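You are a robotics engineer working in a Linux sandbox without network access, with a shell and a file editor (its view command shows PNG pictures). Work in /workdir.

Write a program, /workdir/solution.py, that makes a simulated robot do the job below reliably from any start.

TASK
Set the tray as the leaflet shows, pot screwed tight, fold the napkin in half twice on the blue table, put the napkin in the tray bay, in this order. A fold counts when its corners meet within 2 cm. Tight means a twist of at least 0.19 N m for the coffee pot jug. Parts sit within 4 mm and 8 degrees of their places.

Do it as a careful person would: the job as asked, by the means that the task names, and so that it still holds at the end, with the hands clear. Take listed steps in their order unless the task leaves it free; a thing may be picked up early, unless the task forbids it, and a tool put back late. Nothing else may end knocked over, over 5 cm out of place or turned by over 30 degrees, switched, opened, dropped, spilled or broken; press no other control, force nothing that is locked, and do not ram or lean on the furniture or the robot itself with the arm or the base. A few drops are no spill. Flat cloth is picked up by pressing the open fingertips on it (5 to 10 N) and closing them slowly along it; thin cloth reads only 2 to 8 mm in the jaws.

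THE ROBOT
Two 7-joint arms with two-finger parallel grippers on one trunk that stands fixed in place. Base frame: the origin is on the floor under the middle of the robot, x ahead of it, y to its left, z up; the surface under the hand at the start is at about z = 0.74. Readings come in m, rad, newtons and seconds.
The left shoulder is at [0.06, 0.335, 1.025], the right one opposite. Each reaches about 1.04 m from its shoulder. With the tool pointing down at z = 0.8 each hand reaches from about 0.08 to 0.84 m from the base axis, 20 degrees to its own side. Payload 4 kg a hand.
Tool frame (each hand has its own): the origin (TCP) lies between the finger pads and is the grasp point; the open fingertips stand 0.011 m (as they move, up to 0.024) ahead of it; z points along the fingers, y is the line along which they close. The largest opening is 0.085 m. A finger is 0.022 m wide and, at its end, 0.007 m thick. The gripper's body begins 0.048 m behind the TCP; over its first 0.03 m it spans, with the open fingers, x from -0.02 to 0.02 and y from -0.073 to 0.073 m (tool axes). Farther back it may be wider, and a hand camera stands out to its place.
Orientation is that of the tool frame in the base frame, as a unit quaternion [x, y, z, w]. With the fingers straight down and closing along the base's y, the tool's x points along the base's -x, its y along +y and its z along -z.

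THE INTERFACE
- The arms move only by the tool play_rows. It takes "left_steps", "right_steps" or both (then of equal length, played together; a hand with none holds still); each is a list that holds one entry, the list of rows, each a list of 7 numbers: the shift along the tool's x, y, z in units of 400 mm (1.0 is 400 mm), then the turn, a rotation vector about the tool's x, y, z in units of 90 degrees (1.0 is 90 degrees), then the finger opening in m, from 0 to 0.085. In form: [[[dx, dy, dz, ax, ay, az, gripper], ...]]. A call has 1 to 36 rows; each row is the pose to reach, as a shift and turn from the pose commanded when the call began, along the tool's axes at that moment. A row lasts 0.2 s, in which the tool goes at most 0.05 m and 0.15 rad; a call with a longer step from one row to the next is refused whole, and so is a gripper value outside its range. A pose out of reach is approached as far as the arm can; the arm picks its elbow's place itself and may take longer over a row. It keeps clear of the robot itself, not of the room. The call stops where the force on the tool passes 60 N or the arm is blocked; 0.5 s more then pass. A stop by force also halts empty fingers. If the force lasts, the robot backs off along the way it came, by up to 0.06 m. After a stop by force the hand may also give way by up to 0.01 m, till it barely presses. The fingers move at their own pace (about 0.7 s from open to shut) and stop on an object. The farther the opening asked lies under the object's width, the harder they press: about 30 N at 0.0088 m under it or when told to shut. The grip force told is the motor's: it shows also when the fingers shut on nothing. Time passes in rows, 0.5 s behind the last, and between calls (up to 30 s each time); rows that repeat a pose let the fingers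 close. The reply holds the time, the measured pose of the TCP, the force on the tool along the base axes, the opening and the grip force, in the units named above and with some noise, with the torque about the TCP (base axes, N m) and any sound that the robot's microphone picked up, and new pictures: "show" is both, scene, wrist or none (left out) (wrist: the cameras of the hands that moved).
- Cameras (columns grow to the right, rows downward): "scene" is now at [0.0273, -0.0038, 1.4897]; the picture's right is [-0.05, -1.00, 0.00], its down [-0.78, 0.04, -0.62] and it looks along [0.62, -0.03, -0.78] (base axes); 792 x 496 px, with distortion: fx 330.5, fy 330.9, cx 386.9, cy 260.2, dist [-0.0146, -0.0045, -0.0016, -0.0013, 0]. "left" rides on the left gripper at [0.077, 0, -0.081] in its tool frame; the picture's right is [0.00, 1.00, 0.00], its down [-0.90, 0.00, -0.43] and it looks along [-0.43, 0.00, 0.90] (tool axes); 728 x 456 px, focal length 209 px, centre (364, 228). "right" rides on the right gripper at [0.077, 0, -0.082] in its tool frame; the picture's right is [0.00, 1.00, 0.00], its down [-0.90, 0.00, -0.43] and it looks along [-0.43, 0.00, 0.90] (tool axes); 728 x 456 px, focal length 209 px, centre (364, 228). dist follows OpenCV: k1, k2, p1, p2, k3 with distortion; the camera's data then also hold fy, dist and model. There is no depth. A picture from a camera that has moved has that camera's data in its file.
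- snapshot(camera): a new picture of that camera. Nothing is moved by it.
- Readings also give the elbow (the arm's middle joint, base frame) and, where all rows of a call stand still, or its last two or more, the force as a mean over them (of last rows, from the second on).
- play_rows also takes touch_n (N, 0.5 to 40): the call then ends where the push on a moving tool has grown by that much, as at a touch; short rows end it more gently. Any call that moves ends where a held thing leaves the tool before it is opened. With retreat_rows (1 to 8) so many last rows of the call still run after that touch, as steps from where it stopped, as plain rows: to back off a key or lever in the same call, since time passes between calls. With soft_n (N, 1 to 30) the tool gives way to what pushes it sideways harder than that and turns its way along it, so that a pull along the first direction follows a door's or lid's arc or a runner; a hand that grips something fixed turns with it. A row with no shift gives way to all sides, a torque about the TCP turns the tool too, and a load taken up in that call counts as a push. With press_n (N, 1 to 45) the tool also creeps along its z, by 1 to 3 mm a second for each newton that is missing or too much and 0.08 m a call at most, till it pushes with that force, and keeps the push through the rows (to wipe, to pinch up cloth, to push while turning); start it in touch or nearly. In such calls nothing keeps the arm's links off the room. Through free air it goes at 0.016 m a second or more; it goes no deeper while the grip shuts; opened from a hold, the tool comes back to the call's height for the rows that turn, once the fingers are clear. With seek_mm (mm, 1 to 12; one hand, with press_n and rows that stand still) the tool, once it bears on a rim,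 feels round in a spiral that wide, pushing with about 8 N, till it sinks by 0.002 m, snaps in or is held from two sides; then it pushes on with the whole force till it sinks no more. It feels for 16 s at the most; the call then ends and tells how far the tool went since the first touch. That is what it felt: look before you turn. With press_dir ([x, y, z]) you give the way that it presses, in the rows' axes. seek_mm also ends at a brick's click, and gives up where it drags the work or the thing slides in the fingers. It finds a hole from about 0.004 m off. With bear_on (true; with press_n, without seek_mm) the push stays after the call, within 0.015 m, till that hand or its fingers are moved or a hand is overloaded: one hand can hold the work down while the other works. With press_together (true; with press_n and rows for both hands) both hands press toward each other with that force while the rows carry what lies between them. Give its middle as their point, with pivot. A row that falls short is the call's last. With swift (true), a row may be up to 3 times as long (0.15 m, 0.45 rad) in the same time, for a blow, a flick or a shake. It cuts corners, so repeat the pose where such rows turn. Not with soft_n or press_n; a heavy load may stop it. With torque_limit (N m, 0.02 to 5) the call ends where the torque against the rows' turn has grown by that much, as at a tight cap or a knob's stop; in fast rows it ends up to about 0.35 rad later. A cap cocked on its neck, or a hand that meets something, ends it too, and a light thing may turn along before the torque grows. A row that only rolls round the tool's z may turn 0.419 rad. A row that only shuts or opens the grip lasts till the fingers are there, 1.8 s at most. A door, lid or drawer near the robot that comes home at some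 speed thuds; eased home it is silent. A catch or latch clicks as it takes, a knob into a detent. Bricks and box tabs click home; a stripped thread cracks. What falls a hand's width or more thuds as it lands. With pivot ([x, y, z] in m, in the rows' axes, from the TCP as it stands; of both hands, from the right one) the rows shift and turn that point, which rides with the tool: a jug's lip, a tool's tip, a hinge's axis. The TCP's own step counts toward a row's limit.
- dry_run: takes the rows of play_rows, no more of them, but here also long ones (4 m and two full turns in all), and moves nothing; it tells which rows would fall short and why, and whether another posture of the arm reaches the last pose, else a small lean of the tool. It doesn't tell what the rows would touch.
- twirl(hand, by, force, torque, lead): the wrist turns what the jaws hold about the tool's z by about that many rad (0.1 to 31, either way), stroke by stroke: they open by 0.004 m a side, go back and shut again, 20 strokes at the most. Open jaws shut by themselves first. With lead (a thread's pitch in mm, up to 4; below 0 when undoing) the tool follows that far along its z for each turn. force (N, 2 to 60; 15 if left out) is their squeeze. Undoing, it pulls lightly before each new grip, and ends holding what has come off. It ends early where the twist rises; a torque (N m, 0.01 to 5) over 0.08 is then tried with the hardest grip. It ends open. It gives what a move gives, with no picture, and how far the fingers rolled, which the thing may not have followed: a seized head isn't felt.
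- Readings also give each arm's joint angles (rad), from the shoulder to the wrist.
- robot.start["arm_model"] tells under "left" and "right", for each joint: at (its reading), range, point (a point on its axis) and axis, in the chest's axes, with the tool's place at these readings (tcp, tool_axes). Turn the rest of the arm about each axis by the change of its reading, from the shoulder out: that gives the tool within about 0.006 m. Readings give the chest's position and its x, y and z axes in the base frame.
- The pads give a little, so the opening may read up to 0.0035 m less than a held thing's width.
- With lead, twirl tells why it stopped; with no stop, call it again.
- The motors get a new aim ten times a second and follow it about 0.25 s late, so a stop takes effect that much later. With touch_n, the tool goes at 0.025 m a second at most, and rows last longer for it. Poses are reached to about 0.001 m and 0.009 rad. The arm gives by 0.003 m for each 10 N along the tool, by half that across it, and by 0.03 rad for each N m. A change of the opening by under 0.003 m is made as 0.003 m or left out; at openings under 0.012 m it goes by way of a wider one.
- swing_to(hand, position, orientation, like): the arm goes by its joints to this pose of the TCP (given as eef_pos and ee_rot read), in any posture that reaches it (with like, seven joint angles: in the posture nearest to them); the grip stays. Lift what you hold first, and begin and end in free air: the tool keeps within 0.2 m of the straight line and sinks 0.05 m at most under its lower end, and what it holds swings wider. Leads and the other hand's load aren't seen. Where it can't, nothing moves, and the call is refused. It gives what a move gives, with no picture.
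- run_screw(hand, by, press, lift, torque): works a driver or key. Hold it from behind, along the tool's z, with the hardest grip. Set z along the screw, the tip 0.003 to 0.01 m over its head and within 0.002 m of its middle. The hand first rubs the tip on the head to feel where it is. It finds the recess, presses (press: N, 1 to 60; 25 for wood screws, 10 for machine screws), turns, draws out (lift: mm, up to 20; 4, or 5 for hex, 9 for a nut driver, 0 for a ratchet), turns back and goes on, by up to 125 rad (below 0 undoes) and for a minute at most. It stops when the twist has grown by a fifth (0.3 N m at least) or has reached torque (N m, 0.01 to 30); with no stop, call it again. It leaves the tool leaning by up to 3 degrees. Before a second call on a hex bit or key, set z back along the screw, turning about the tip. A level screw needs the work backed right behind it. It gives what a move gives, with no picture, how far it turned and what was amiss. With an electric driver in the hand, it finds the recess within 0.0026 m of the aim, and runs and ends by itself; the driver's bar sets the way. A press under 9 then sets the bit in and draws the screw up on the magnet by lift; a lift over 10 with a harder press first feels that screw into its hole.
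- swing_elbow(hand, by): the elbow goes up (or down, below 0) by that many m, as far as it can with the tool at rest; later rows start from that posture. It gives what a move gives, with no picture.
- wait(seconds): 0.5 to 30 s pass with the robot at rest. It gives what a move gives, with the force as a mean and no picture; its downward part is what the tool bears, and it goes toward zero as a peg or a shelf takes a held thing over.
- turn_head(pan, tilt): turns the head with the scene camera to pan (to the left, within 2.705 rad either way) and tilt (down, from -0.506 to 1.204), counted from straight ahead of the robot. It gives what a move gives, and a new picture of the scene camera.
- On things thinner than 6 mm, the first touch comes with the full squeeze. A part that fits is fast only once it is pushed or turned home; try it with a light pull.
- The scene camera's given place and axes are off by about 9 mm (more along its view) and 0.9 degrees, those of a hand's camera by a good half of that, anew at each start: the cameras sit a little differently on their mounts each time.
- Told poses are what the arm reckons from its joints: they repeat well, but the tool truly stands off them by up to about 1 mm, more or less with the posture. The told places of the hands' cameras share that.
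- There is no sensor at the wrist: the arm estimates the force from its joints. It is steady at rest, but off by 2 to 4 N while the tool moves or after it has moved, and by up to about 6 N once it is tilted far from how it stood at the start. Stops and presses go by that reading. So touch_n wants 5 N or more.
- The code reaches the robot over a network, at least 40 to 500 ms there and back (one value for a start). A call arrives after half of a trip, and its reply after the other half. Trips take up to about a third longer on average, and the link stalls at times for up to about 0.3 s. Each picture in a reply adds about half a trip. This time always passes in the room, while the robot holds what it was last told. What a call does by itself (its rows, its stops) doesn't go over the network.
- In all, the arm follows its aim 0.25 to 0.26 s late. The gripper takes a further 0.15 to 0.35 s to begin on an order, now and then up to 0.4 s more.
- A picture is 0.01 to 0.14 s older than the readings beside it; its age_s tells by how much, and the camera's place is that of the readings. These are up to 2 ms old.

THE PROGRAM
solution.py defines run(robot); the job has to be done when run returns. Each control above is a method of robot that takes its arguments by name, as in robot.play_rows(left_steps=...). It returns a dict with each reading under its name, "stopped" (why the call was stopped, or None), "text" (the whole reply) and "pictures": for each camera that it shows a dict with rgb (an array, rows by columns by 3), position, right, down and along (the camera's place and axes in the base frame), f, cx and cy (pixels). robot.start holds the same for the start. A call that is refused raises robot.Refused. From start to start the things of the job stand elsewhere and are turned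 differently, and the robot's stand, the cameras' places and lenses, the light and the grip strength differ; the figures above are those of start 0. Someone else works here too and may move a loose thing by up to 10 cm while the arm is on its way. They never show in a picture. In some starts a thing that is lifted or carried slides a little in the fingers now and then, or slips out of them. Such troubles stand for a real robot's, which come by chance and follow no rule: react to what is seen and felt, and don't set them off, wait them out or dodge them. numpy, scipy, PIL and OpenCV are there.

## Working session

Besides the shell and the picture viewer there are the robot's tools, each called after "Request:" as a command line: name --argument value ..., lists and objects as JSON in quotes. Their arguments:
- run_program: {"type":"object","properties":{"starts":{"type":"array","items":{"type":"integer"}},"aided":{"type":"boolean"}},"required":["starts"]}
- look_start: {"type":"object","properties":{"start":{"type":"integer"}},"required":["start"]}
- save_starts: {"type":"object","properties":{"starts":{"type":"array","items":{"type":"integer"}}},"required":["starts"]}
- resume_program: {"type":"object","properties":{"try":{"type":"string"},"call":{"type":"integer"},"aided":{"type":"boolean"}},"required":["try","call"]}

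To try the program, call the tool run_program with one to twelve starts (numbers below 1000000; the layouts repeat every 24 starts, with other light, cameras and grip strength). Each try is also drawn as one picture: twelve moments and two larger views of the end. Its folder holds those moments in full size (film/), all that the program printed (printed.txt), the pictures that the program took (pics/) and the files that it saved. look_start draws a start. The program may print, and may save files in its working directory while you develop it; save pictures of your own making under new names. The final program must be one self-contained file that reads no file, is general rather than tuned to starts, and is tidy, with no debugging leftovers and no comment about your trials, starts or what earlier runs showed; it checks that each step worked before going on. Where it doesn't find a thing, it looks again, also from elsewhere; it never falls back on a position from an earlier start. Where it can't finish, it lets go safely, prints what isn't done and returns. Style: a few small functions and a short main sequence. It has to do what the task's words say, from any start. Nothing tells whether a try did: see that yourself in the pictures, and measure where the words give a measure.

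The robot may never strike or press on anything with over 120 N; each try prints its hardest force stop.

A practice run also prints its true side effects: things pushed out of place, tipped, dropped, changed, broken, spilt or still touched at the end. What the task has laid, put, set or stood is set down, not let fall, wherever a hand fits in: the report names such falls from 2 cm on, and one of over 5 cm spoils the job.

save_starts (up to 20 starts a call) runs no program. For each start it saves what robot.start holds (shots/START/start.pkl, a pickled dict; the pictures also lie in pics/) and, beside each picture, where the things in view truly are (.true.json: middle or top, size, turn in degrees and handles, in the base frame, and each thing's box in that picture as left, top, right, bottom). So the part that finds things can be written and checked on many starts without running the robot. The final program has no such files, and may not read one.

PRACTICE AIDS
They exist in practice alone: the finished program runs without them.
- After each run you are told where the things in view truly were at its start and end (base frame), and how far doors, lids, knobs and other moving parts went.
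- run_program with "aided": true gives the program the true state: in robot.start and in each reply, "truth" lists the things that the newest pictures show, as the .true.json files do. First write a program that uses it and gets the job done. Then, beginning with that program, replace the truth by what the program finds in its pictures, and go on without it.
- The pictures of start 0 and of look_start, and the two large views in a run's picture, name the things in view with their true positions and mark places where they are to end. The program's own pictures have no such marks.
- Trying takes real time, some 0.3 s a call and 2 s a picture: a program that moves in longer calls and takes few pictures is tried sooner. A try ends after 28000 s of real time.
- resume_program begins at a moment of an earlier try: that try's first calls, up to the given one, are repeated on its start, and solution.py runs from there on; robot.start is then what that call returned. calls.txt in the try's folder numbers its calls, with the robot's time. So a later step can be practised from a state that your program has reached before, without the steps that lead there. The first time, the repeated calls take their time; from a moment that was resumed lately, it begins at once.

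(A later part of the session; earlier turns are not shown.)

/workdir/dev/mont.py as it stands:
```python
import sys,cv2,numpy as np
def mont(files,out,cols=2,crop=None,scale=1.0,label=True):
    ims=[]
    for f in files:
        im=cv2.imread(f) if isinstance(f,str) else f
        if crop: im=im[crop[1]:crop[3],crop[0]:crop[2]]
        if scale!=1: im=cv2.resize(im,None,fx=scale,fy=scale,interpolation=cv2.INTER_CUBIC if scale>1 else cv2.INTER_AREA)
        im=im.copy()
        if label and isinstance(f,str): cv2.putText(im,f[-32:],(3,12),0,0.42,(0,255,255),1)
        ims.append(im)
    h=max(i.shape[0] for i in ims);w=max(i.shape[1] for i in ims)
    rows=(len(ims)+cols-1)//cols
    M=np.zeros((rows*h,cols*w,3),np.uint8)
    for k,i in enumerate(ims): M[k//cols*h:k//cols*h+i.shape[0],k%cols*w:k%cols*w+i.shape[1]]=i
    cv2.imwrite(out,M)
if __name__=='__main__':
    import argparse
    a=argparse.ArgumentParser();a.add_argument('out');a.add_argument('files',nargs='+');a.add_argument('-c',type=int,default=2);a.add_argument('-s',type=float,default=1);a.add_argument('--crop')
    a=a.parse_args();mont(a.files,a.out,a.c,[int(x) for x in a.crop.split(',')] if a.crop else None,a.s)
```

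Request:
run_program --starts '[3,27,51,5,29,53,19,43,67,91]' --aided true

```text
start 3: the program ran to its end; ended at 113 s after 31 calls; force stops 0; side effects: none; picture: runs/036_start3/film.png
truly, at the start (base frame, m): coffee pot boiler middle [0.829, -0.126, 0.772], turned -115.0 degrees; coffee funnel middle [0.52, -0.388, 0.779], turned -96.0 degrees; filter gasket middle [0.512, -0.458, 0.762], turned -96.0 degrees; coffee pot lid middle [0.722, -0.093, 0.757], turned -93.0 degrees; demitasse middle [0.642, -0.683, 0.762], turned 11.0 degrees; demitasse middle [0.537, -0.553, 0.762], turned 161.0 degrees; blue sugar bowl middle [0.548, -0.074, 0.758], turned -85.0 degrees; sugar bowl lid middle [0.624, -0.128, 0.755], turned -107.0 degrees; coffee pot jug middle [0.529, -0.2, 0.775], turned 96.0 degrees; napkin middle [0.678, 0.186, 0.74], its own corners [[0.57, 0.38, 0.741], [0.487, 0.089, 0.741], [0.778, 0.0, 0.741], [0.86, 0.291, 0.742]], 100% lying open; blue table top [0.815, -0.15, 0.74], turned -90.0 degrees; tray bay top [0.72, -0.482, 0.745], turned -90.0 degrees; funnel rest middle [0.516, -0.423, 0.759], turned -96.0 degrees; coffee tray middle [0.72, -0.4, 0.75], turned -90.0 degrees
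truly, at the end (base frame, m): coffee pot boiler middle [0.829, -0.126, 0.772], turned -115.0 degrees; coffee funnel middle [0.52, -0.388, 0.779], turned -96.0 degrees; filter gasket middle [0.512, -0.458, 0.762], turned -96.0 degrees; coffee pot lid middle [0.722, -0.093, 0.757], turned -93.0 degrees; demitasse middle [0.642, -0.683, 0.762], turned 11.0 degrees; demitasse middle [0.537, -0.553, 0.762], turned 161.0 degrees; blue sugar bowl middle [0.548, -0.074, 0.758], turned -85.0 degrees; sugar bowl lid middle [0.624, -0.128, 0.755], turned -107.0 degrees; coffee pot jug middle [0.529, -0.2, 0.775], turned 96.0 degrees; napkin middle [0.706, -0.493, 0.752], its own corners [[0.626, -0.56, 0.747], [0.639, -0.567, 0.749], [0.641, -0.564, 0.747], [0.633, -0.554, 0.75]], 25% lying open; blue table top [0.815, -0.15, 0.74], turned -90.0 degrees; tray bay top [0.72, -0.482, 0.745], turned -90.0 degrees; coffee tray middle [0.72, -0.4, 0.75], turned -90.0 degrees; funnel rest middle [0.516, -0.423, 0.759], turned -96.0 degrees; coffee tray leaflet middle [0.999, -0.43, 0.873], turned -102.0 degrees
F1 w=[24 17] [1 -3 -5][5 -5 -4] top=0.76
VAR 0 overhang [28 29 25 30]
scoop [19]
flipped [29 19] S=49 a[2 -4 -4 6] b[11 -9 -11 9] lower moved [-2 -4]
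S=12 a[-6 4 3 -1] b[2 -2 -5 5] 0.763 overhang [37 28 29 32] [730 736 732 740]
scoop [31]
SHORT right [2 2 -8] [ 0.13  0.91 -1.43  1.27  1.15  1.3   0.93]
hang [29] S=15 a[-1 0 2 0] b[7 -5 -4 3] [1043 1038 1033 1040]
bay S=16 a[-6 -1 3 4] b[7 -7 -6 6] 0.777 [-85 -79 748]

start 27: the program ran to its end; ended at 134 s after 31 calls; force stops 0; side effects: none; picture: runs/036_start27/film.png
truly, at the start (base frame, m): coffee pot boiler middle [0.829, -0.126, 0.772], turned -115.0 degrees; coffee funnel middle [0.52, -0.388, 0.779], turned -96.0 degrees; filter gasket middle [0.512, -0.458, 0.762], turned -96.0 degrees; coffee pot lid middle [0.722, -0.093, 0.757], turned -93.0 degrees; demitasse middle [0.642, -0.683, 0.762], turned 11.0 degrees; demitasse middle [0.537, -0.553, 0.762], turned 161.0 degrees; blue sugar bowl middle [0.548, -0.074, 0.758], turned -85.0 degrees; sugar bowl lid middle [0.624, -0.128, 0.755], turned -107.0 degrees; coffee pot jug middle [0.529, -0.2, 0.775], turned 96.0 degrees; napkin middle [0.678, 0.186, 0.74], its own corners [[0.57, 0.38, 0.741], [0.487, 0.089, 0.741], [0.778, 0.0, 0.741], [0.86, 0.291, 0.742]], 100% lying open; blue table top [0.815, -0.15, 0.74], turned -90.0 degrees; tray bay top [0.72, -0.482, 0.745], turned -90.0 degrees; funnel rest middle [0.516, -0.423, 0.759], turned -96.0 degrees; coffee tray middle [0.72, -0.4, 0.75], turned -90.0 degrees
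truly, at the end (base frame, m): coffee pot boiler middle [0.829, -0.126, 0.772], turned -115.0 degrees; coffee funnel middle [0.52, -0.388, 0.779], turned -96.0 degrees; filter gasket middle [0.512, -0.458, 0.762], turned -96.0 degrees; coffee pot lid middle [0.722, -0.093, 0.757], turned -93.0 degrees; demitasse middle [0.642, -0.683, 0.762], turned 11.0 degrees; demitasse middle [0.537, -0.553, 0.762], turned 161.0 degrees; blue sugar bowl middle [0.548, -0.074, 0.758], turned -85.0 degrees; sugar bowl lid middle [0.624, -0.128, 0.755], turned -107.0 degrees; coffee pot jug middle [0.529, -0.2, 0.775], turned 96.0 degrees; napkin middle [0.704, -0.497, 0.753], its own corners [[0.628, -0.555, 0.747], [0.641, -0.565, 0.748], [0.644, -0.565, 0.747], [0.635, -0.564, 0.751]], 24% lying open; blue table top [0.815, -0.15, 0.74], turned -90.0 degrees; tray bay top [0.72, -0.482, 0.745], turned -90.0 degrees; coffee tray middle [0.72, -0.4, 0.75], turned -90.0 degrees; funnel rest middle [0.516, -0.423, 0.759], turned -96.0 degrees; coffee tray leaflet middle [0.999, -0.43, 0.873], turned -102.0 degrees
F1 w=[21 21] [3 -5 -5][7 -6 -3] top=0.76
VAR 0 overhang [29 32 24 31]
scoop [21]
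flipped [21 21] S=48 a[1 -5 -2 6] b[10 -7 -10 7] lower moved [2 -4]
S=31 a[-11 4 6 0] b[9 -3 -7 0] 0.762 overhang [49 34 32 38] [748 730 728 748]
scoop [47]
hang [39] S=20 a[-1 1 2 -1] b[11 -3 -6 -2] [1046 1042 1037 1051]
bay S=19 a[-2 1 3 -3] b[11 -5 -7 0] 0.771 [-83 -80 748]

start 51: the program ran to its end; ended at 110 s after 31 calls; force stops 0; side effects: none; picture: runs/036_start51/film.png
truly, at the start (base frame, m): coffee pot boiler middle [0.829, -0.125, 0.772], turned -115.0 degrees; coffee funnel middle [0.52, -0.388, 0.779], turned -96.0 degrees; filter gasket middle [0.512, -0.458, 0.762], turned -96.0 degrees; coffee pot lid middle [0.722, -0.093, 0.757], turned -93.0 degrees; demitasse middle [0.642, -0.683, 0.762], turned 11.0 degrees; demitasse middle [0.537, -0.553, 0.762], turned 161.0 degrees; blue sugar bowl middle [0.548, -0.074, 0.758], turned -85.0 degrees; sugar bowl lid middle [0.624, -0.128, 0.755], turned -107.0 degrees; coffee pot jug middle [0.529, -0.2, 0.775], turned 96.0 degrees; napkin middle [0.677, 0.186, 0.74], its own corners [[0.57, 0.38, 0.741], [0.487, 0.089, 0.741], [0.778, 0.001, 0.741], [0.86, 0.291, 0.742]], 100% lying open; blue table top [0.815, -0.15, 0.74], turned -90.0 degrees; tray bay top [0.72, -0.482, 0.745], turned -90.0 degrees; funnel rest middle [0.516, -0.423, 0.759], turned -96.0 degrees; coffee tray middle [0.72, -0.4, 0.75], turned -90.0 degrees
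truly, at the end (base frame, m): coffee pot boiler middle [0.829, -0.125, 0.772], turned -115.0 degrees; coffee funnel middle [0.52, -0.388, 0.779], turned -96.0 degrees; filter gasket middle [0.512, -0.458, 0.762], turned -96.0 degrees; coffee pot lid middle [0.722, -0.093, 0.757], turned -93.0 degrees; demitasse middle [0.642, -0.683, 0.762], turned 11.0 degrees; demitasse middle [0.537, -0.553, 0.762], turned 161.0 degrees; blue sugar bowl middle [0.548, -0.074, 0.758], turned -85.0 degrees; sugar bowl lid middle [0.624, -0.128, 0.755], turned -107.0 degrees; coffee pot jug middle [0.529, -0.2, 0.775], turned 96.0 degrees; napkin middle [0.705, -0.495, 0.751], its own corners [[0.627, -0.55, 0.747], [0.638, -0.568, 0.747], [0.645, -0.568, 0.747], [0.634, -0.556, 0.751]], 26% lying open; blue table top [0.815, -0.15, 0.74], turned -90.0 degrees; tray bay top [0.72, -0.482, 0.745], turned -90.0 degrees; coffee tray middle [0.72, -0.4, 0.75], turned -90.0 degrees; funnel rest middle [0.516, -0.423, 0.759], turned -96.0 degrees; coffee tray leaflet middle [1.0, -0.43, 0.873], turned -102.0 degrees
F1 w=[32 24] [3 -4 -5][7 -5 -3] top=0.76
VAR 1 overhang [27 30 24 31]
scoop [19]
flipped [19 32] S=49 a[-1 -3 0 3] b[12 -9 -12 9] lower moved [2 -6]
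S=31 a[-9 4 6 -1] b[13 -7 -10 4] 0.771 overhang [40 28 26 32] [749 737 733 750]
scoop [40]
hang [32] S=26 a[1 -1 1 -1] b[15 -6 -11 2] [1040 1042 1036 1044]
bay S=25 a[1 -4 1 2] b[14 -7 -12 5] 0.774 [-84 -78 748]

start 5: the program ran to its end; ended at 105 s after 31 calls; force stops 0; side effects: none; picture: runs/036_start5/film.png
truly, at the start (base frame, m): coffee pot boiler middle [0.7, -0.075, 0.772], turned -90.0 degrees; coffee funnel middle [0.425, -0.244, 0.779], turned -86.0 degrees; filter gasket middle [0.43, -0.314, 0.762], turned -86.0 degrees; coffee pot lid middle [0.603, -0.097, 0.757], turned -91.0 degrees; demitasse middle [0.455, -0.478, 0.762], turned -108.0 degrees; demitasse middle [0.472, -0.629, 0.762], turned 56.0 degrees; blue sugar bowl middle [0.847, -0.047, 0.758], turned 162.0 degrees; sugar bowl lid middle [0.548, -0.012, 0.755], turned -84.0 degrees; coffee pot jug middle [0.41, -0.106, 0.775], turned 100.0 degrees; napkin middle [0.571, 0.205, 0.74], its own corners [[0.374, 0.306, 0.741], [0.467, 0.019, 0.741], [0.758, 0.108, 0.741], [0.664, 0.395, 0.742]], 100% lying open; tray bay top [0.62, -0.432, 0.745], turned -90.0 degrees; funnel rest middle [0.427, -0.279, 0.759], turned -86.0 degrees; coffee tray middle [0.62, -0.35, 0.75], turned -90.0 degrees; coffee tray leaflet middle [0.889, -0.34, 0.873], turned -96.0 degrees
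truly, at the end (base frame, m): coffee pot boiler middle [0.7, -0.075, 0.772], turned -90.0 degrees; coffee funnel middle [0.425, -0.244, 0.779], turned -86.0 degrees; filter gasket middle [0.43, -0.314, 0.762], turned -86.0 degrees; coffee pot lid middle [0.603, -0.097, 0.757], turned -91.0 degrees; demitasse middle [0.455, -0.478, 0.762], turned -108.0 degrees; demitasse middle [0.472, -0.629, 0.762], turned 56.0 degrees; blue sugar bowl middle [0.847, -0.047, 0.758], turned 162.0 degrees; sugar bowl lid middle [0.548, -0.012, 0.755], turned -84.0 degrees; coffee pot jug middle [0.41, -0.106, 0.775], turned 100.0 degrees; napkin middle [0.608, -0.439, 0.751], its own corners [[0.529, -0.512, 0.749], [0.537, -0.506, 0.748], [0.541, -0.503, 0.747], [0.532, -0.495, 0.751]], 27% lying open; blue table top [0.715, -0.1, 0.74], turned -90.0 degrees; tray bay top [0.62, -0.432, 0.745], turned -90.0 degrees; coffee tray middle [0.62, -0.35, 0.75], turned -90.0 degrees; funnel rest middle [0.427, -0.279, 0.759], turned -86.0 degrees; coffee tray leaflet middle [0.889, -0.34, 0.873], turned -96.0 degrees
F1 w=[24 36] [3 -5 -5][4 -7 -1] top=0.76
VAR 0 overhang [28 31 24 28]
scoop [20]
flipped [28 28] S=47 a[-1 -3 0 5] b[10 -9 -9 8] lower moved [2 -6]
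S=17 a[-5 1 4 -1] b[-2 -2 -2 6] 0.767 overhang [35 29 26 31] [736 737 733 747]
scoop [32]
hang [32] S=17 a[-3 0 2 1] b[-2 -2 -2 6] [1048 1038 1032 1041]
bay S=17 a[-10 0 5 4] b[-2 -3 -4 8] 0.768 [-85 -72 749]

start 29: the program ran to its end; ended at 102 s after 31 calls; force stops 0; side effects: none; picture: runs/036_start29/film.png
truly, at the start (base frame, m): coffee pot boiler middle [0.7, -0.075, 0.772], turned -90.0 degrees; coffee funnel middle [0.425, -0.244, 0.779], turned -86.0 degrees; filter gasket middle [0.43, -0.314, 0.762], turned -86.0 degrees; coffee pot lid middle [0.603, -0.097, 0.757], turned -91.0 degrees; demitasse middle [0.455, -0.478, 0.762], turned -108.0 degrees; demitasse middle [0.472, -0.63, 0.762], turned 56.0 degrees; blue sugar bowl middle [0.847, -0.047, 0.758], turned 162.0 degrees; sugar bowl lid middle [0.548, -0.012, 0.755], turned -84.0 degrees; coffee pot jug middle [0.41, -0.106, 0.775], turned 100.0 degrees; napkin middle [0.571, 0.205, 0.74], its own corners [[0.374, 0.306, 0.741], [0.467, 0.019, 0.741], [0.758, 0.107, 0.741], [0.664, 0.394, 0.742]], 100% lying open; tray bay top [0.62, -0.432, 0.745], turned -90.0 degrees; funnel rest middle [0.427, -0.279, 0.759], turned -86.0 degrees; coffee tray middle [0.62, -0.35, 0.75], turned -90.0 degrees
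truly, at the end (base frame, m): coffee pot boiler middle [0.7, -0.075, 0.772], turned -90.0 degrees; coffee funnel middle [0.425, -0.244, 0.779], turned -86.0 degrees; filter gasket middle [0.43, -0.314, 0.762], turned -86.0 degrees; coffee pot lid middle [0.603, -0.097, 0.757], turned -91.0 degrees; demitasse middle [0.455, -0.478, 0.762], turned -108.0 degrees; demitasse middle [0.472, -0.63, 0.762], turned 56.0 degrees; blue sugar bowl middle [0.847, -0.047, 0.758], turned 162.0 degrees; sugar bowl lid middle [0.548, -0.012, 0.755], turned -84.0 degrees; coffee pot jug middle [0.41, -0.106, 0.775], turned 100.0 degrees; napkin middle [0.607, -0.454, 0.752], its own corners [[0.525, -0.507, 0.747], [0.543, -0.52, 0.747], [0.547, -0.52, 0.747], [0.533, -0.514, 0.752]], 25% lying open; blue table top [0.715, -0.1, 0.74], turned -90.0 degrees; tray bay top [0.62, -0.432, 0.745], turned -90.0 degrees; coffee tray middle [0.62, -0.35, 0.75], turned -90.0 degrees; funnel rest middle [0.427, -0.279, 0.759], turned -86.0 degrees; coffee tray leaflet middle [0.889, -0.34, 0.873], turned -96.0 degrees
F1 w=[25 25] [4 -4 -5][5 -8 -3] top=0.76
VAR 0 overhang [28 32 25 30]
scoop [21]
flipped [21 25] S=49 a[0 -4 -1 5] b[10 -8 -10 8] lower moved [2 -4]
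S=32 a[-12 5 8 -1] b[13 -6 -8 1] 0.759 overhang [54 37 34 43] [742 730 728 742]
scoop [40]
hang [36] S=25 a[-2 1 2 -1] b[14 -5 -9 -1] [1044 1041 1036 1049]
bay S=26 a[-3 1 4 -2] b[14 -8 -10 4] 0.772 [-83 -83 748]

start 53: the program ran to its end; ended at 111 s after 31 calls; force stops 1, the hardest at 67 N; side effects: none; picture: runs/036_start53/film.png
truly, at the start (base frame, m): coffee pot boiler middle [0.7, -0.075, 0.772], turned -90.0 degrees; coffee funnel middle [0.425, -0.244, 0.779], turned -86.0 degrees; filter gasket middle [0.43, -0.314, 0.762], turned -86.0 degrees; coffee pot lid middle [0.603, -0.097, 0.757], turned -91.0 degrees; demitasse middle [0.455, -0.478, 0.762], turned -108.0 degrees; demitasse middle [0.472, -0.63, 0.762], turned 56.0 degrees; blue sugar bowl middle [0.847, -0.047, 0.758], turned 162.0 degrees; sugar bowl lid middle [0.548, -0.012, 0.755], turned -84.0 degrees; coffee pot jug middle [0.41, -0.106, 0.775], turned 100.0 degrees; napkin middle [0.571, 0.205, 0.74], its own corners [[0.374, 0.306, 0.741], [0.467, 0.019, 0.741], [0.758, 0.107, 0.741], [0.664, 0.394, 0.742]], 100% lying open; blue table top [0.715, -0.1, 0.74], turned -90.0 degrees; tray bay top [0.62, -0.432, 0.745], turned -90.0 degrees; coffee tray middle [0.62, -0.35, 0.75], turned -90.0 degrees; funnel rest middle [0.427, -0.279, 0.759], turned -86.0 degrees; coffee tray leaflet middle [0.889, -0.34, 0.873], turned -96.0 degrees
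truly, at the end (base frame, m): coffee pot boiler middle [0.7, -0.075, 0.772], turned -90.0 degrees; coffee funnel middle [0.425, -0.244, 0.779], turned -86.0 degrees; filter gasket middle [0.43, -0.314, 0.762], turned -86.0 degrees; coffee pot lid middle [0.603, -0.097, 0.757], turned -91.0 degrees; demitasse middle [0.455, -0.478, 0.762], turned -108.0 degrees; demitasse middle [0.472, -0.63, 0.762], turned 56.0 degrees; blue sugar bowl middle [0.847, -0.047, 0.758], turned 162.0 degrees; sugar bowl lid middle [0.548, -0.012, 0.755], turned -84.0 degrees; coffee pot jug middle [0.44, -0.161, 0.775], turned 90.0 degrees; napkin middle [0.605, -0.445, 0.755], its own corners [[0.523, -0.51, 0.747], [0.535, -0.513, 0.749], [0.538, -0.515, 0.748], [0.532, -0.505, 0.751]], 23% lying open; blue table top [0.715, -0.1, 0.74], turned -90.0 degrees; tray bay top [0.62, -0.432, 0.745], turned -90.0 degrees; coffee tray middle [0.62, -0.35, 0.75], turned -90.0 degrees; funnel rest middle [0.427, -0.279, 0.759], turned -86.0 degrees; coffee tray leaflet middle [0.889, -0.34, 0.873], turned -96.0 degrees
F1 w=[23 30] [5 -5 -5][5 -7 -2] top=0.76
VAR 0 overhang [27 32 26 31]
scoop [23]
flipped [23 19] S=52 a[1 -6 -2 6] b[12 -7 -11 6] lower moved [-1 0]
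S=16 a[-7 1 4 2] b[2 1 -3 1] 0.773 overhang [39 31 28 30] [729 734 734 742]
STOP stopped in row 11 (right hand): the force on the tool passed its limit at 67 N (the readings are from after the stop); the commanded pose is now the measured one
scoop [30]
hang [27] S=17 a[-3 1 1 0] b[6 -1 -6 2] [1047 1039 1036 1043]
bay S=16 a[-6 1 1 4] b[7 -4 -7 4] 0.788 [-88 -79 749]

start 19: the program ran to its end; ended at 103 s after 31 calls; force stops 0; side effects: none; picture: runs/036_start19/film.png
truly, at the start (base frame, m): coffee pot boiler middle [0.836, -0.073, 0.772], turned -102.0 degrees; coffee funnel middle [0.496, -0.315, 0.779], turned -97.0 degrees; filter gasket middle [0.487, -0.384, 0.762], turned -97.0 degrees; coffee pot lid middle [0.714, -0.078, 0.757], turned -68.0 degrees; demitasse middle [0.477, -0.476, 0.762], turned 150.0 degrees; demitasse middle [0.616, -0.626, 0.762], turned 51.0 degrees; blue sugar bowl middle [0.471, -0.034, 0.758], turned -80.0 degrees; sugar bowl lid middle [0.579, -0.07, 0.755], turned -172.0 degrees; coffee pot jug middle [0.487, -0.141, 0.775], turned 89.0 degrees; napkin middle [0.606, 0.219, 0.74], its own corners [[0.447, 0.374, 0.741], [0.452, 0.071, 0.741], [0.755, 0.07, 0.741], [0.751, 0.372, 0.742]], 100% lying open; blue table top [0.765, -0.1, 0.74], turned -90.0 degrees; tray bay top [0.67, -0.432, 0.745], turned -90.0 degrees; funnel rest middle [0.491, -0.35, 0.759], turned -97.0 degrees; coffee tray middle [0.67, -0.35, 0.75], turned -90.0 degrees
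truly, at the end (base frame, m): coffee pot boiler middle [0.836, -0.073, 0.772], turned -102.0 degrees; coffee funnel middle [0.496, -0.315, 0.779], turned -97.0 degrees; filter gasket middle [0.487, -0.384, 0.762], turned -97.0 degrees; coffee pot lid middle [0.714, -0.078, 0.757], turned -68.0 degrees; demitasse middle [0.477, -0.476, 0.762], turned 150.0 degrees; demitasse middle [0.616, -0.626, 0.762], turned 51.0 degrees; blue sugar bowl middle [0.471, -0.034, 0.758], turned -80.0 degrees; sugar bowl lid middle [0.579, -0.07, 0.755], turned -172.0 degrees; coffee pot jug middle [0.487, -0.141, 0.775], turned 89.0 degrees; napkin middle [0.66, -0.443, 0.753], its own corners [[0.59, -0.519, 0.747], [0.585, -0.511, 0.747], [0.588, -0.512, 0.747], [0.591, -0.5, 0.751]], 25% lying open; blue table top [0.765, -0.1, 0.74], turned -90.0 degrees; tray bay top [0.67, -0.432, 0.745], turned -90.0 degrees; coffee tray middle [0.67, -0.35, 0.75], turned -90.0 degrees; funnel rest middle [0.491, -0.35, 0.759], turned -97.0 degrees
F1 w=[29 29] [3 -4 -5][7 -5 -3] top=0.759
VAR 0 overhang [28 31 24 31]
scoop [24]
flipped [19 29] S=50 a[7 -7 -6 7] b[14 -7 -11 5] lower moved [-3 7]
S=17 a[4 -4 -2 1] b[-5 2 -2 6] 0.769 overhang [25 33 31 28] [750 739 734 745]
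scoop [31]
hang [29] S=14 a[-1 0 0 2] b[-8 4 0 4] [1043 1039 1036 1037]
bay S=19 a[-5 -3 -1 9] b[-7 2 -1 6] 0.775 [-82 -78 748]

start 43: the program ran to its end; ended at 117 s after 31 calls; force stops 0; side effects: none; picture: runs/036_start43/film.png
truly, at the start (base frame, m): coffee pot boiler middle [0.836, -0.073, 0.772], turned -102.0 degrees; coffee funnel middle [0.496, -0.315, 0.779], turned -97.0 degrees; filter gasket middle [0.487, -0.384, 0.762], turned -97.0 degrees; coffee pot lid middle [0.714, -0.078, 0.757], turned -68.0 degrees; demitasse middle [0.477, -0.476, 0.762], turned 150.0 degrees; demitasse middle [0.616, -0.626, 0.762], turned 51.0 degrees; blue sugar bowl middle [0.471, -0.034, 0.758], turned -80.0 degrees; sugar bowl lid middle [0.579, -0.07, 0.755], turned -172.0 degrees; coffee pot jug middle [0.487, -0.141, 0.775], turned 89.0 degrees; napkin middle [0.606, 0.219, 0.74], its own corners [[0.447, 0.374, 0.741], [0.452, 0.071, 0.741], [0.755, 0.07, 0.741], [0.751, 0.372, 0.742]], 100% lying open; blue table top [0.765, -0.1, 0.74], turned -90.0 degrees; tray bay top [0.67, -0.432, 0.745], turned -90.0 degrees; funnel rest middle [0.491, -0.35, 0.759], turned -97.0 degrees; coffee tray middle [0.67, -0.35, 0.75], turned -90.0 degrees
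truly, at the end (base frame, m): coffee pot boiler middle [0.836, -0.073, 0.772], turned -102.0 degrees; coffee funnel middle [0.496, -0.315, 0.779], turned -97.0 degrees; filter gasket middle [0.487, -0.384, 0.762], turned -97.0 degrees; coffee pot lid middle [0.714, -0.078, 0.757], turned -68.0 degrees; demitasse middle [0.477, -0.476, 0.762], turned 150.0 degrees; demitasse middle [0.616, -0.626, 0.762], turned 51.0 degrees; blue sugar bowl middle [0.471, -0.034, 0.758], turned -80.0 degrees; sugar bowl lid middle [0.579, -0.07, 0.755], turned -172.0 degrees; coffee pot jug middle [0.487, -0.141, 0.775], turned 89.0 degrees; napkin middle [0.656, -0.449, 0.754], its own corners [[0.579, -0.506, 0.749], [0.584, -0.516, 0.747], [0.593, -0.518, 0.747], [0.582, -0.499, 0.755]], 25% lying open; blue table top [0.765, -0.1, 0.74], turned -90.0 degrees; tray bay top [0.67, -0.432, 0.745], turned -90.0 degrees; coffee tray middle [0.67, -0.35, 0.75], turned -90.0 degrees; funnel rest middle [0.491, -0.35, 0.759], turned -97.0 degrees
F1 w=[20 32] [4 -6 -4][5 -6 -3] top=0.76
VAR 1 overhang [29 33 24 29]
scoop [20]
flipped [20 20] S=57 a[5 -9 -5 9] b[15 -10 -15 11] lower moved [-4 -5]
S=28 a[-6 2 6 -1] b[7 -4 -9 6] 0.765 overhang [45 37 33 40] [739 726 724 746]
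scoop [36]
hang [32] S=19 a[0 -1 2 0] b[5 -3 -10 8] [1044 1044 1036 1044]
bay S=23 a[-1 -5 1 5] b[6 -4 -12 10] 0.778 [-86 -78 750]

start 67: the program ran to its end; ended at 112 s after 31 calls; force stops 0; side effects: none; picture: runs/036_start67/film.png
truly, at the start (base frame, m): coffee pot boiler middle [0.836, -0.073, 0.772], turned -102.0 degrees; coffee funnel middle [0.496, -0.315, 0.779], turned -97.0 degrees; filter gasket middle [0.487, -0.384, 0.762], turned -97.0 degrees; coffee pot lid middle [0.714, -0.078, 0.757], turned -68.0 degrees; demitasse middle [0.477, -0.476, 0.762], turned 150.0 degrees; demitasse middle [0.616, -0.626, 0.762], turned 51.0 degrees; blue sugar bowl middle [0.471, -0.034, 0.758], turned -80.0 degrees; sugar bowl lid middle [0.579, -0.07, 0.755], turned -172.0 degrees; coffee pot jug middle [0.487, -0.141, 0.775], turned 89.0 degrees; napkin middle [0.606, 0.219, 0.74], its own corners [[0.447, 0.374, 0.741], [0.452, 0.071, 0.741], [0.755, 0.07, 0.741], [0.751, 0.372, 0.742]], 100% lying open; blue table top [0.765, -0.1, 0.74], turned -90.0 degrees; tray bay top [0.67, -0.432, 0.745], turned -90.0 degrees; funnel rest middle [0.491, -0.35, 0.759], turned -97.0 degrees; coffee tray middle [0.67, -0.35, 0.75], turned -90.0 degrees
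truly, at the end (base frame, m): coffee pot boiler middle [0.836, -0.073, 0.772], turned -102.0 degrees; coffee funnel middle [0.496, -0.315, 0.779], turned -97.0 degrees; filter gasket middle [0.487, -0.384, 0.762], turned -97.0 degrees; coffee pot lid middle [0.714, -0.078, 0.757], turned -68.0 degrees; demitasse middle [0.477, -0.476, 0.762], turned 150.0 degrees; demitasse middle [0.616, -0.626, 0.762], turned 51.0 degrees; blue sugar bowl middle [0.471, -0.034, 0.758], turned -80.0 degrees; sugar bowl lid middle [0.579, -0.07, 0.755], turned -172.0 degrees; coffee pot jug middle [0.487, -0.141, 0.775], turned 89.0 degrees; napkin middle [0.651, -0.447, 0.754], its own corners [[0.574, -0.499, 0.751], [0.592, -0.508, 0.746], [0.595, -0.512, 0.747], [0.579, -0.505, 0.756]], 24% lying open; blue table top [0.765, -0.1, 0.74], turned -90.0 degrees; tray bay top [0.67, -0.432, 0.745], turned -90.0 degrees; coffee tray middle [0.67, -0.35, 0.75], turned -90.0 degrees; funnel rest middle [0.491, -0.35, 0.759], turned -97.0 degrees
F1 w=[24 36] [5 -6 -3][5 -7 -3] top=0.76
VAR 0 overhang [26 31 25 30]
scoop [20]
flipped [27 24] S=48 a[2 -8 -2 8] b[10 -11 -12 12] lower moved [-4 -9]
S=27 a[-9 3 8 -2] b[11 -7 -7 3] 0.767 overhang [47 36 31 40] [735 723 723 740]
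scoop [40]
hang [36] S=24 a[-2 3 2 -3] b[12 -6 -9 3] [1041 1028 1032 1046]
bay S=25 a[-3 4 3 -4] b[13 -6 -11 5] 0.776 [-85 -74 750]

start 91: the program ran to its end; ended at 105 s after 31 calls; force stops 0; side effects: none; picture: runs/036_start91/film.png
truly, at the start (base frame, m): coffee pot boiler middle [0.836, -0.073, 0.772], turned -102.0 degrees; coffee funnel middle [0.496, -0.315, 0.779], turned -97.0 degrees; filter gasket middle [0.487, -0.384, 0.762], turned -97.0 degrees; coffee pot lid middle [0.714, -0.078, 0.757], turned -68.0 degrees; demitasse middle [0.477, -0.476, 0.762], turned 150.0 degrees; demitasse middle [0.617, -0.626, 0.762], turned 51.0 degrees; blue sugar bowl middle [0.471, -0.034, 0.758], turned -80.0 degrees; sugar bowl lid middle [0.579, -0.07, 0.755], turned -172.0 degrees; coffee pot jug middle [0.487, -0.141, 0.775], turned 89.0 degrees; napkin middle [0.606, 0.219, 0.74], its own corners [[0.447, 0.374, 0.741], [0.452, 0.072, 0.741], [0.755, 0.07, 0.741], [0.751, 0.372, 0.742]], 100% lying open; blue table top [0.765, -0.1, 0.74], turned -90.0 degrees; tray bay top [0.67, -0.432, 0.745], turned -90.0 degrees; funnel rest middle [0.491, -0.35, 0.759], turned -97.0 degrees; coffee tray middle [0.67, -0.35, 0.75], turned -90.0 degrees
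truly, at the end (base frame, m): coffee pot boiler middle [0.836, -0.073, 0.772], turned -102.0 degrees; coffee funnel middle [0.496, -0.315, 0.779], turned -97.0 degrees; filter gasket middle [0.487, -0.384, 0.762], turned -97.0 degrees; coffee pot lid middle [0.714, -0.078, 0.757], turned -68.0 degrees; demitasse middle [0.477, -0.476, 0.762], turned 150.0 degrees; demitasse middle [0.617, -0.626, 0.762], turned 51.0 degrees; blue sugar bowl middle [0.471, -0.034, 0.758], turned -80.0 degrees; sugar bowl lid middle [0.579, -0.07, 0.755], turned -172.0 degrees; coffee pot jug middle [0.487, -0.141, 0.775], turned 89.0 degrees; napkin middle [0.656, -0.441, 0.752], its own corners [[0.579, -0.512, 0.747], [0.587, -0.51, 0.747], [0.591, -0.512, 0.747], [0.585, -0.506, 0.752]], 25% lying open; blue table top [0.765, -0.1, 0.74], turned -90.0 degrees; tray bay top [0.67, -0.432, 0.745], turned -90.0 degrees; coffee tray middle [0.67, -0.35, 0.75], turned -90.0 degrees; funnel rest middle [0.491, -0.35, 0.759], turned -97.0 degrees
F1 w=[24 48] [2 -5 -5][6 -6 -3] top=0.759
VAR 1 overhang [29 31 26 32]
scoop [19]
flipped [24 24] S=48 a[2 -5 -3 7] b[8 -5 -10 8] lower moved [-1 -1]
S=12 a[-5 1 3 2] b[1 1 -4 2] 0.779 overhang [37 31 29 30] [733 735 732 742]
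scoop [35]
hang [32] S=14 a[-2 0 2 0] b[0 1 -2 1] [1047 1040 1034 1043]
bay S=12 a[-6 1 3 2] b[3 -1 -5 3] 0.781 [-85 -78 748]
```

```bash
cd /workdir; python3 dev/mont.py v/a.png $(for s in 3 27 51 5 29 53 19 43 67 91; do ls runs/036_start$s/pics/*right.png | sed -n '2p'; done) -c 5 -s 0.8 --crop 130,0,600,330;  python3 dev/mont.py v/b.png $(for s in 3 27 51 5 29 53 19 43 67 91; do ls runs/036_start$s/pics/*left.png | sed -n '3p'; done) -c 5 -s 1.5 --crop 170,0,420,230
```

```text
(no output)
```

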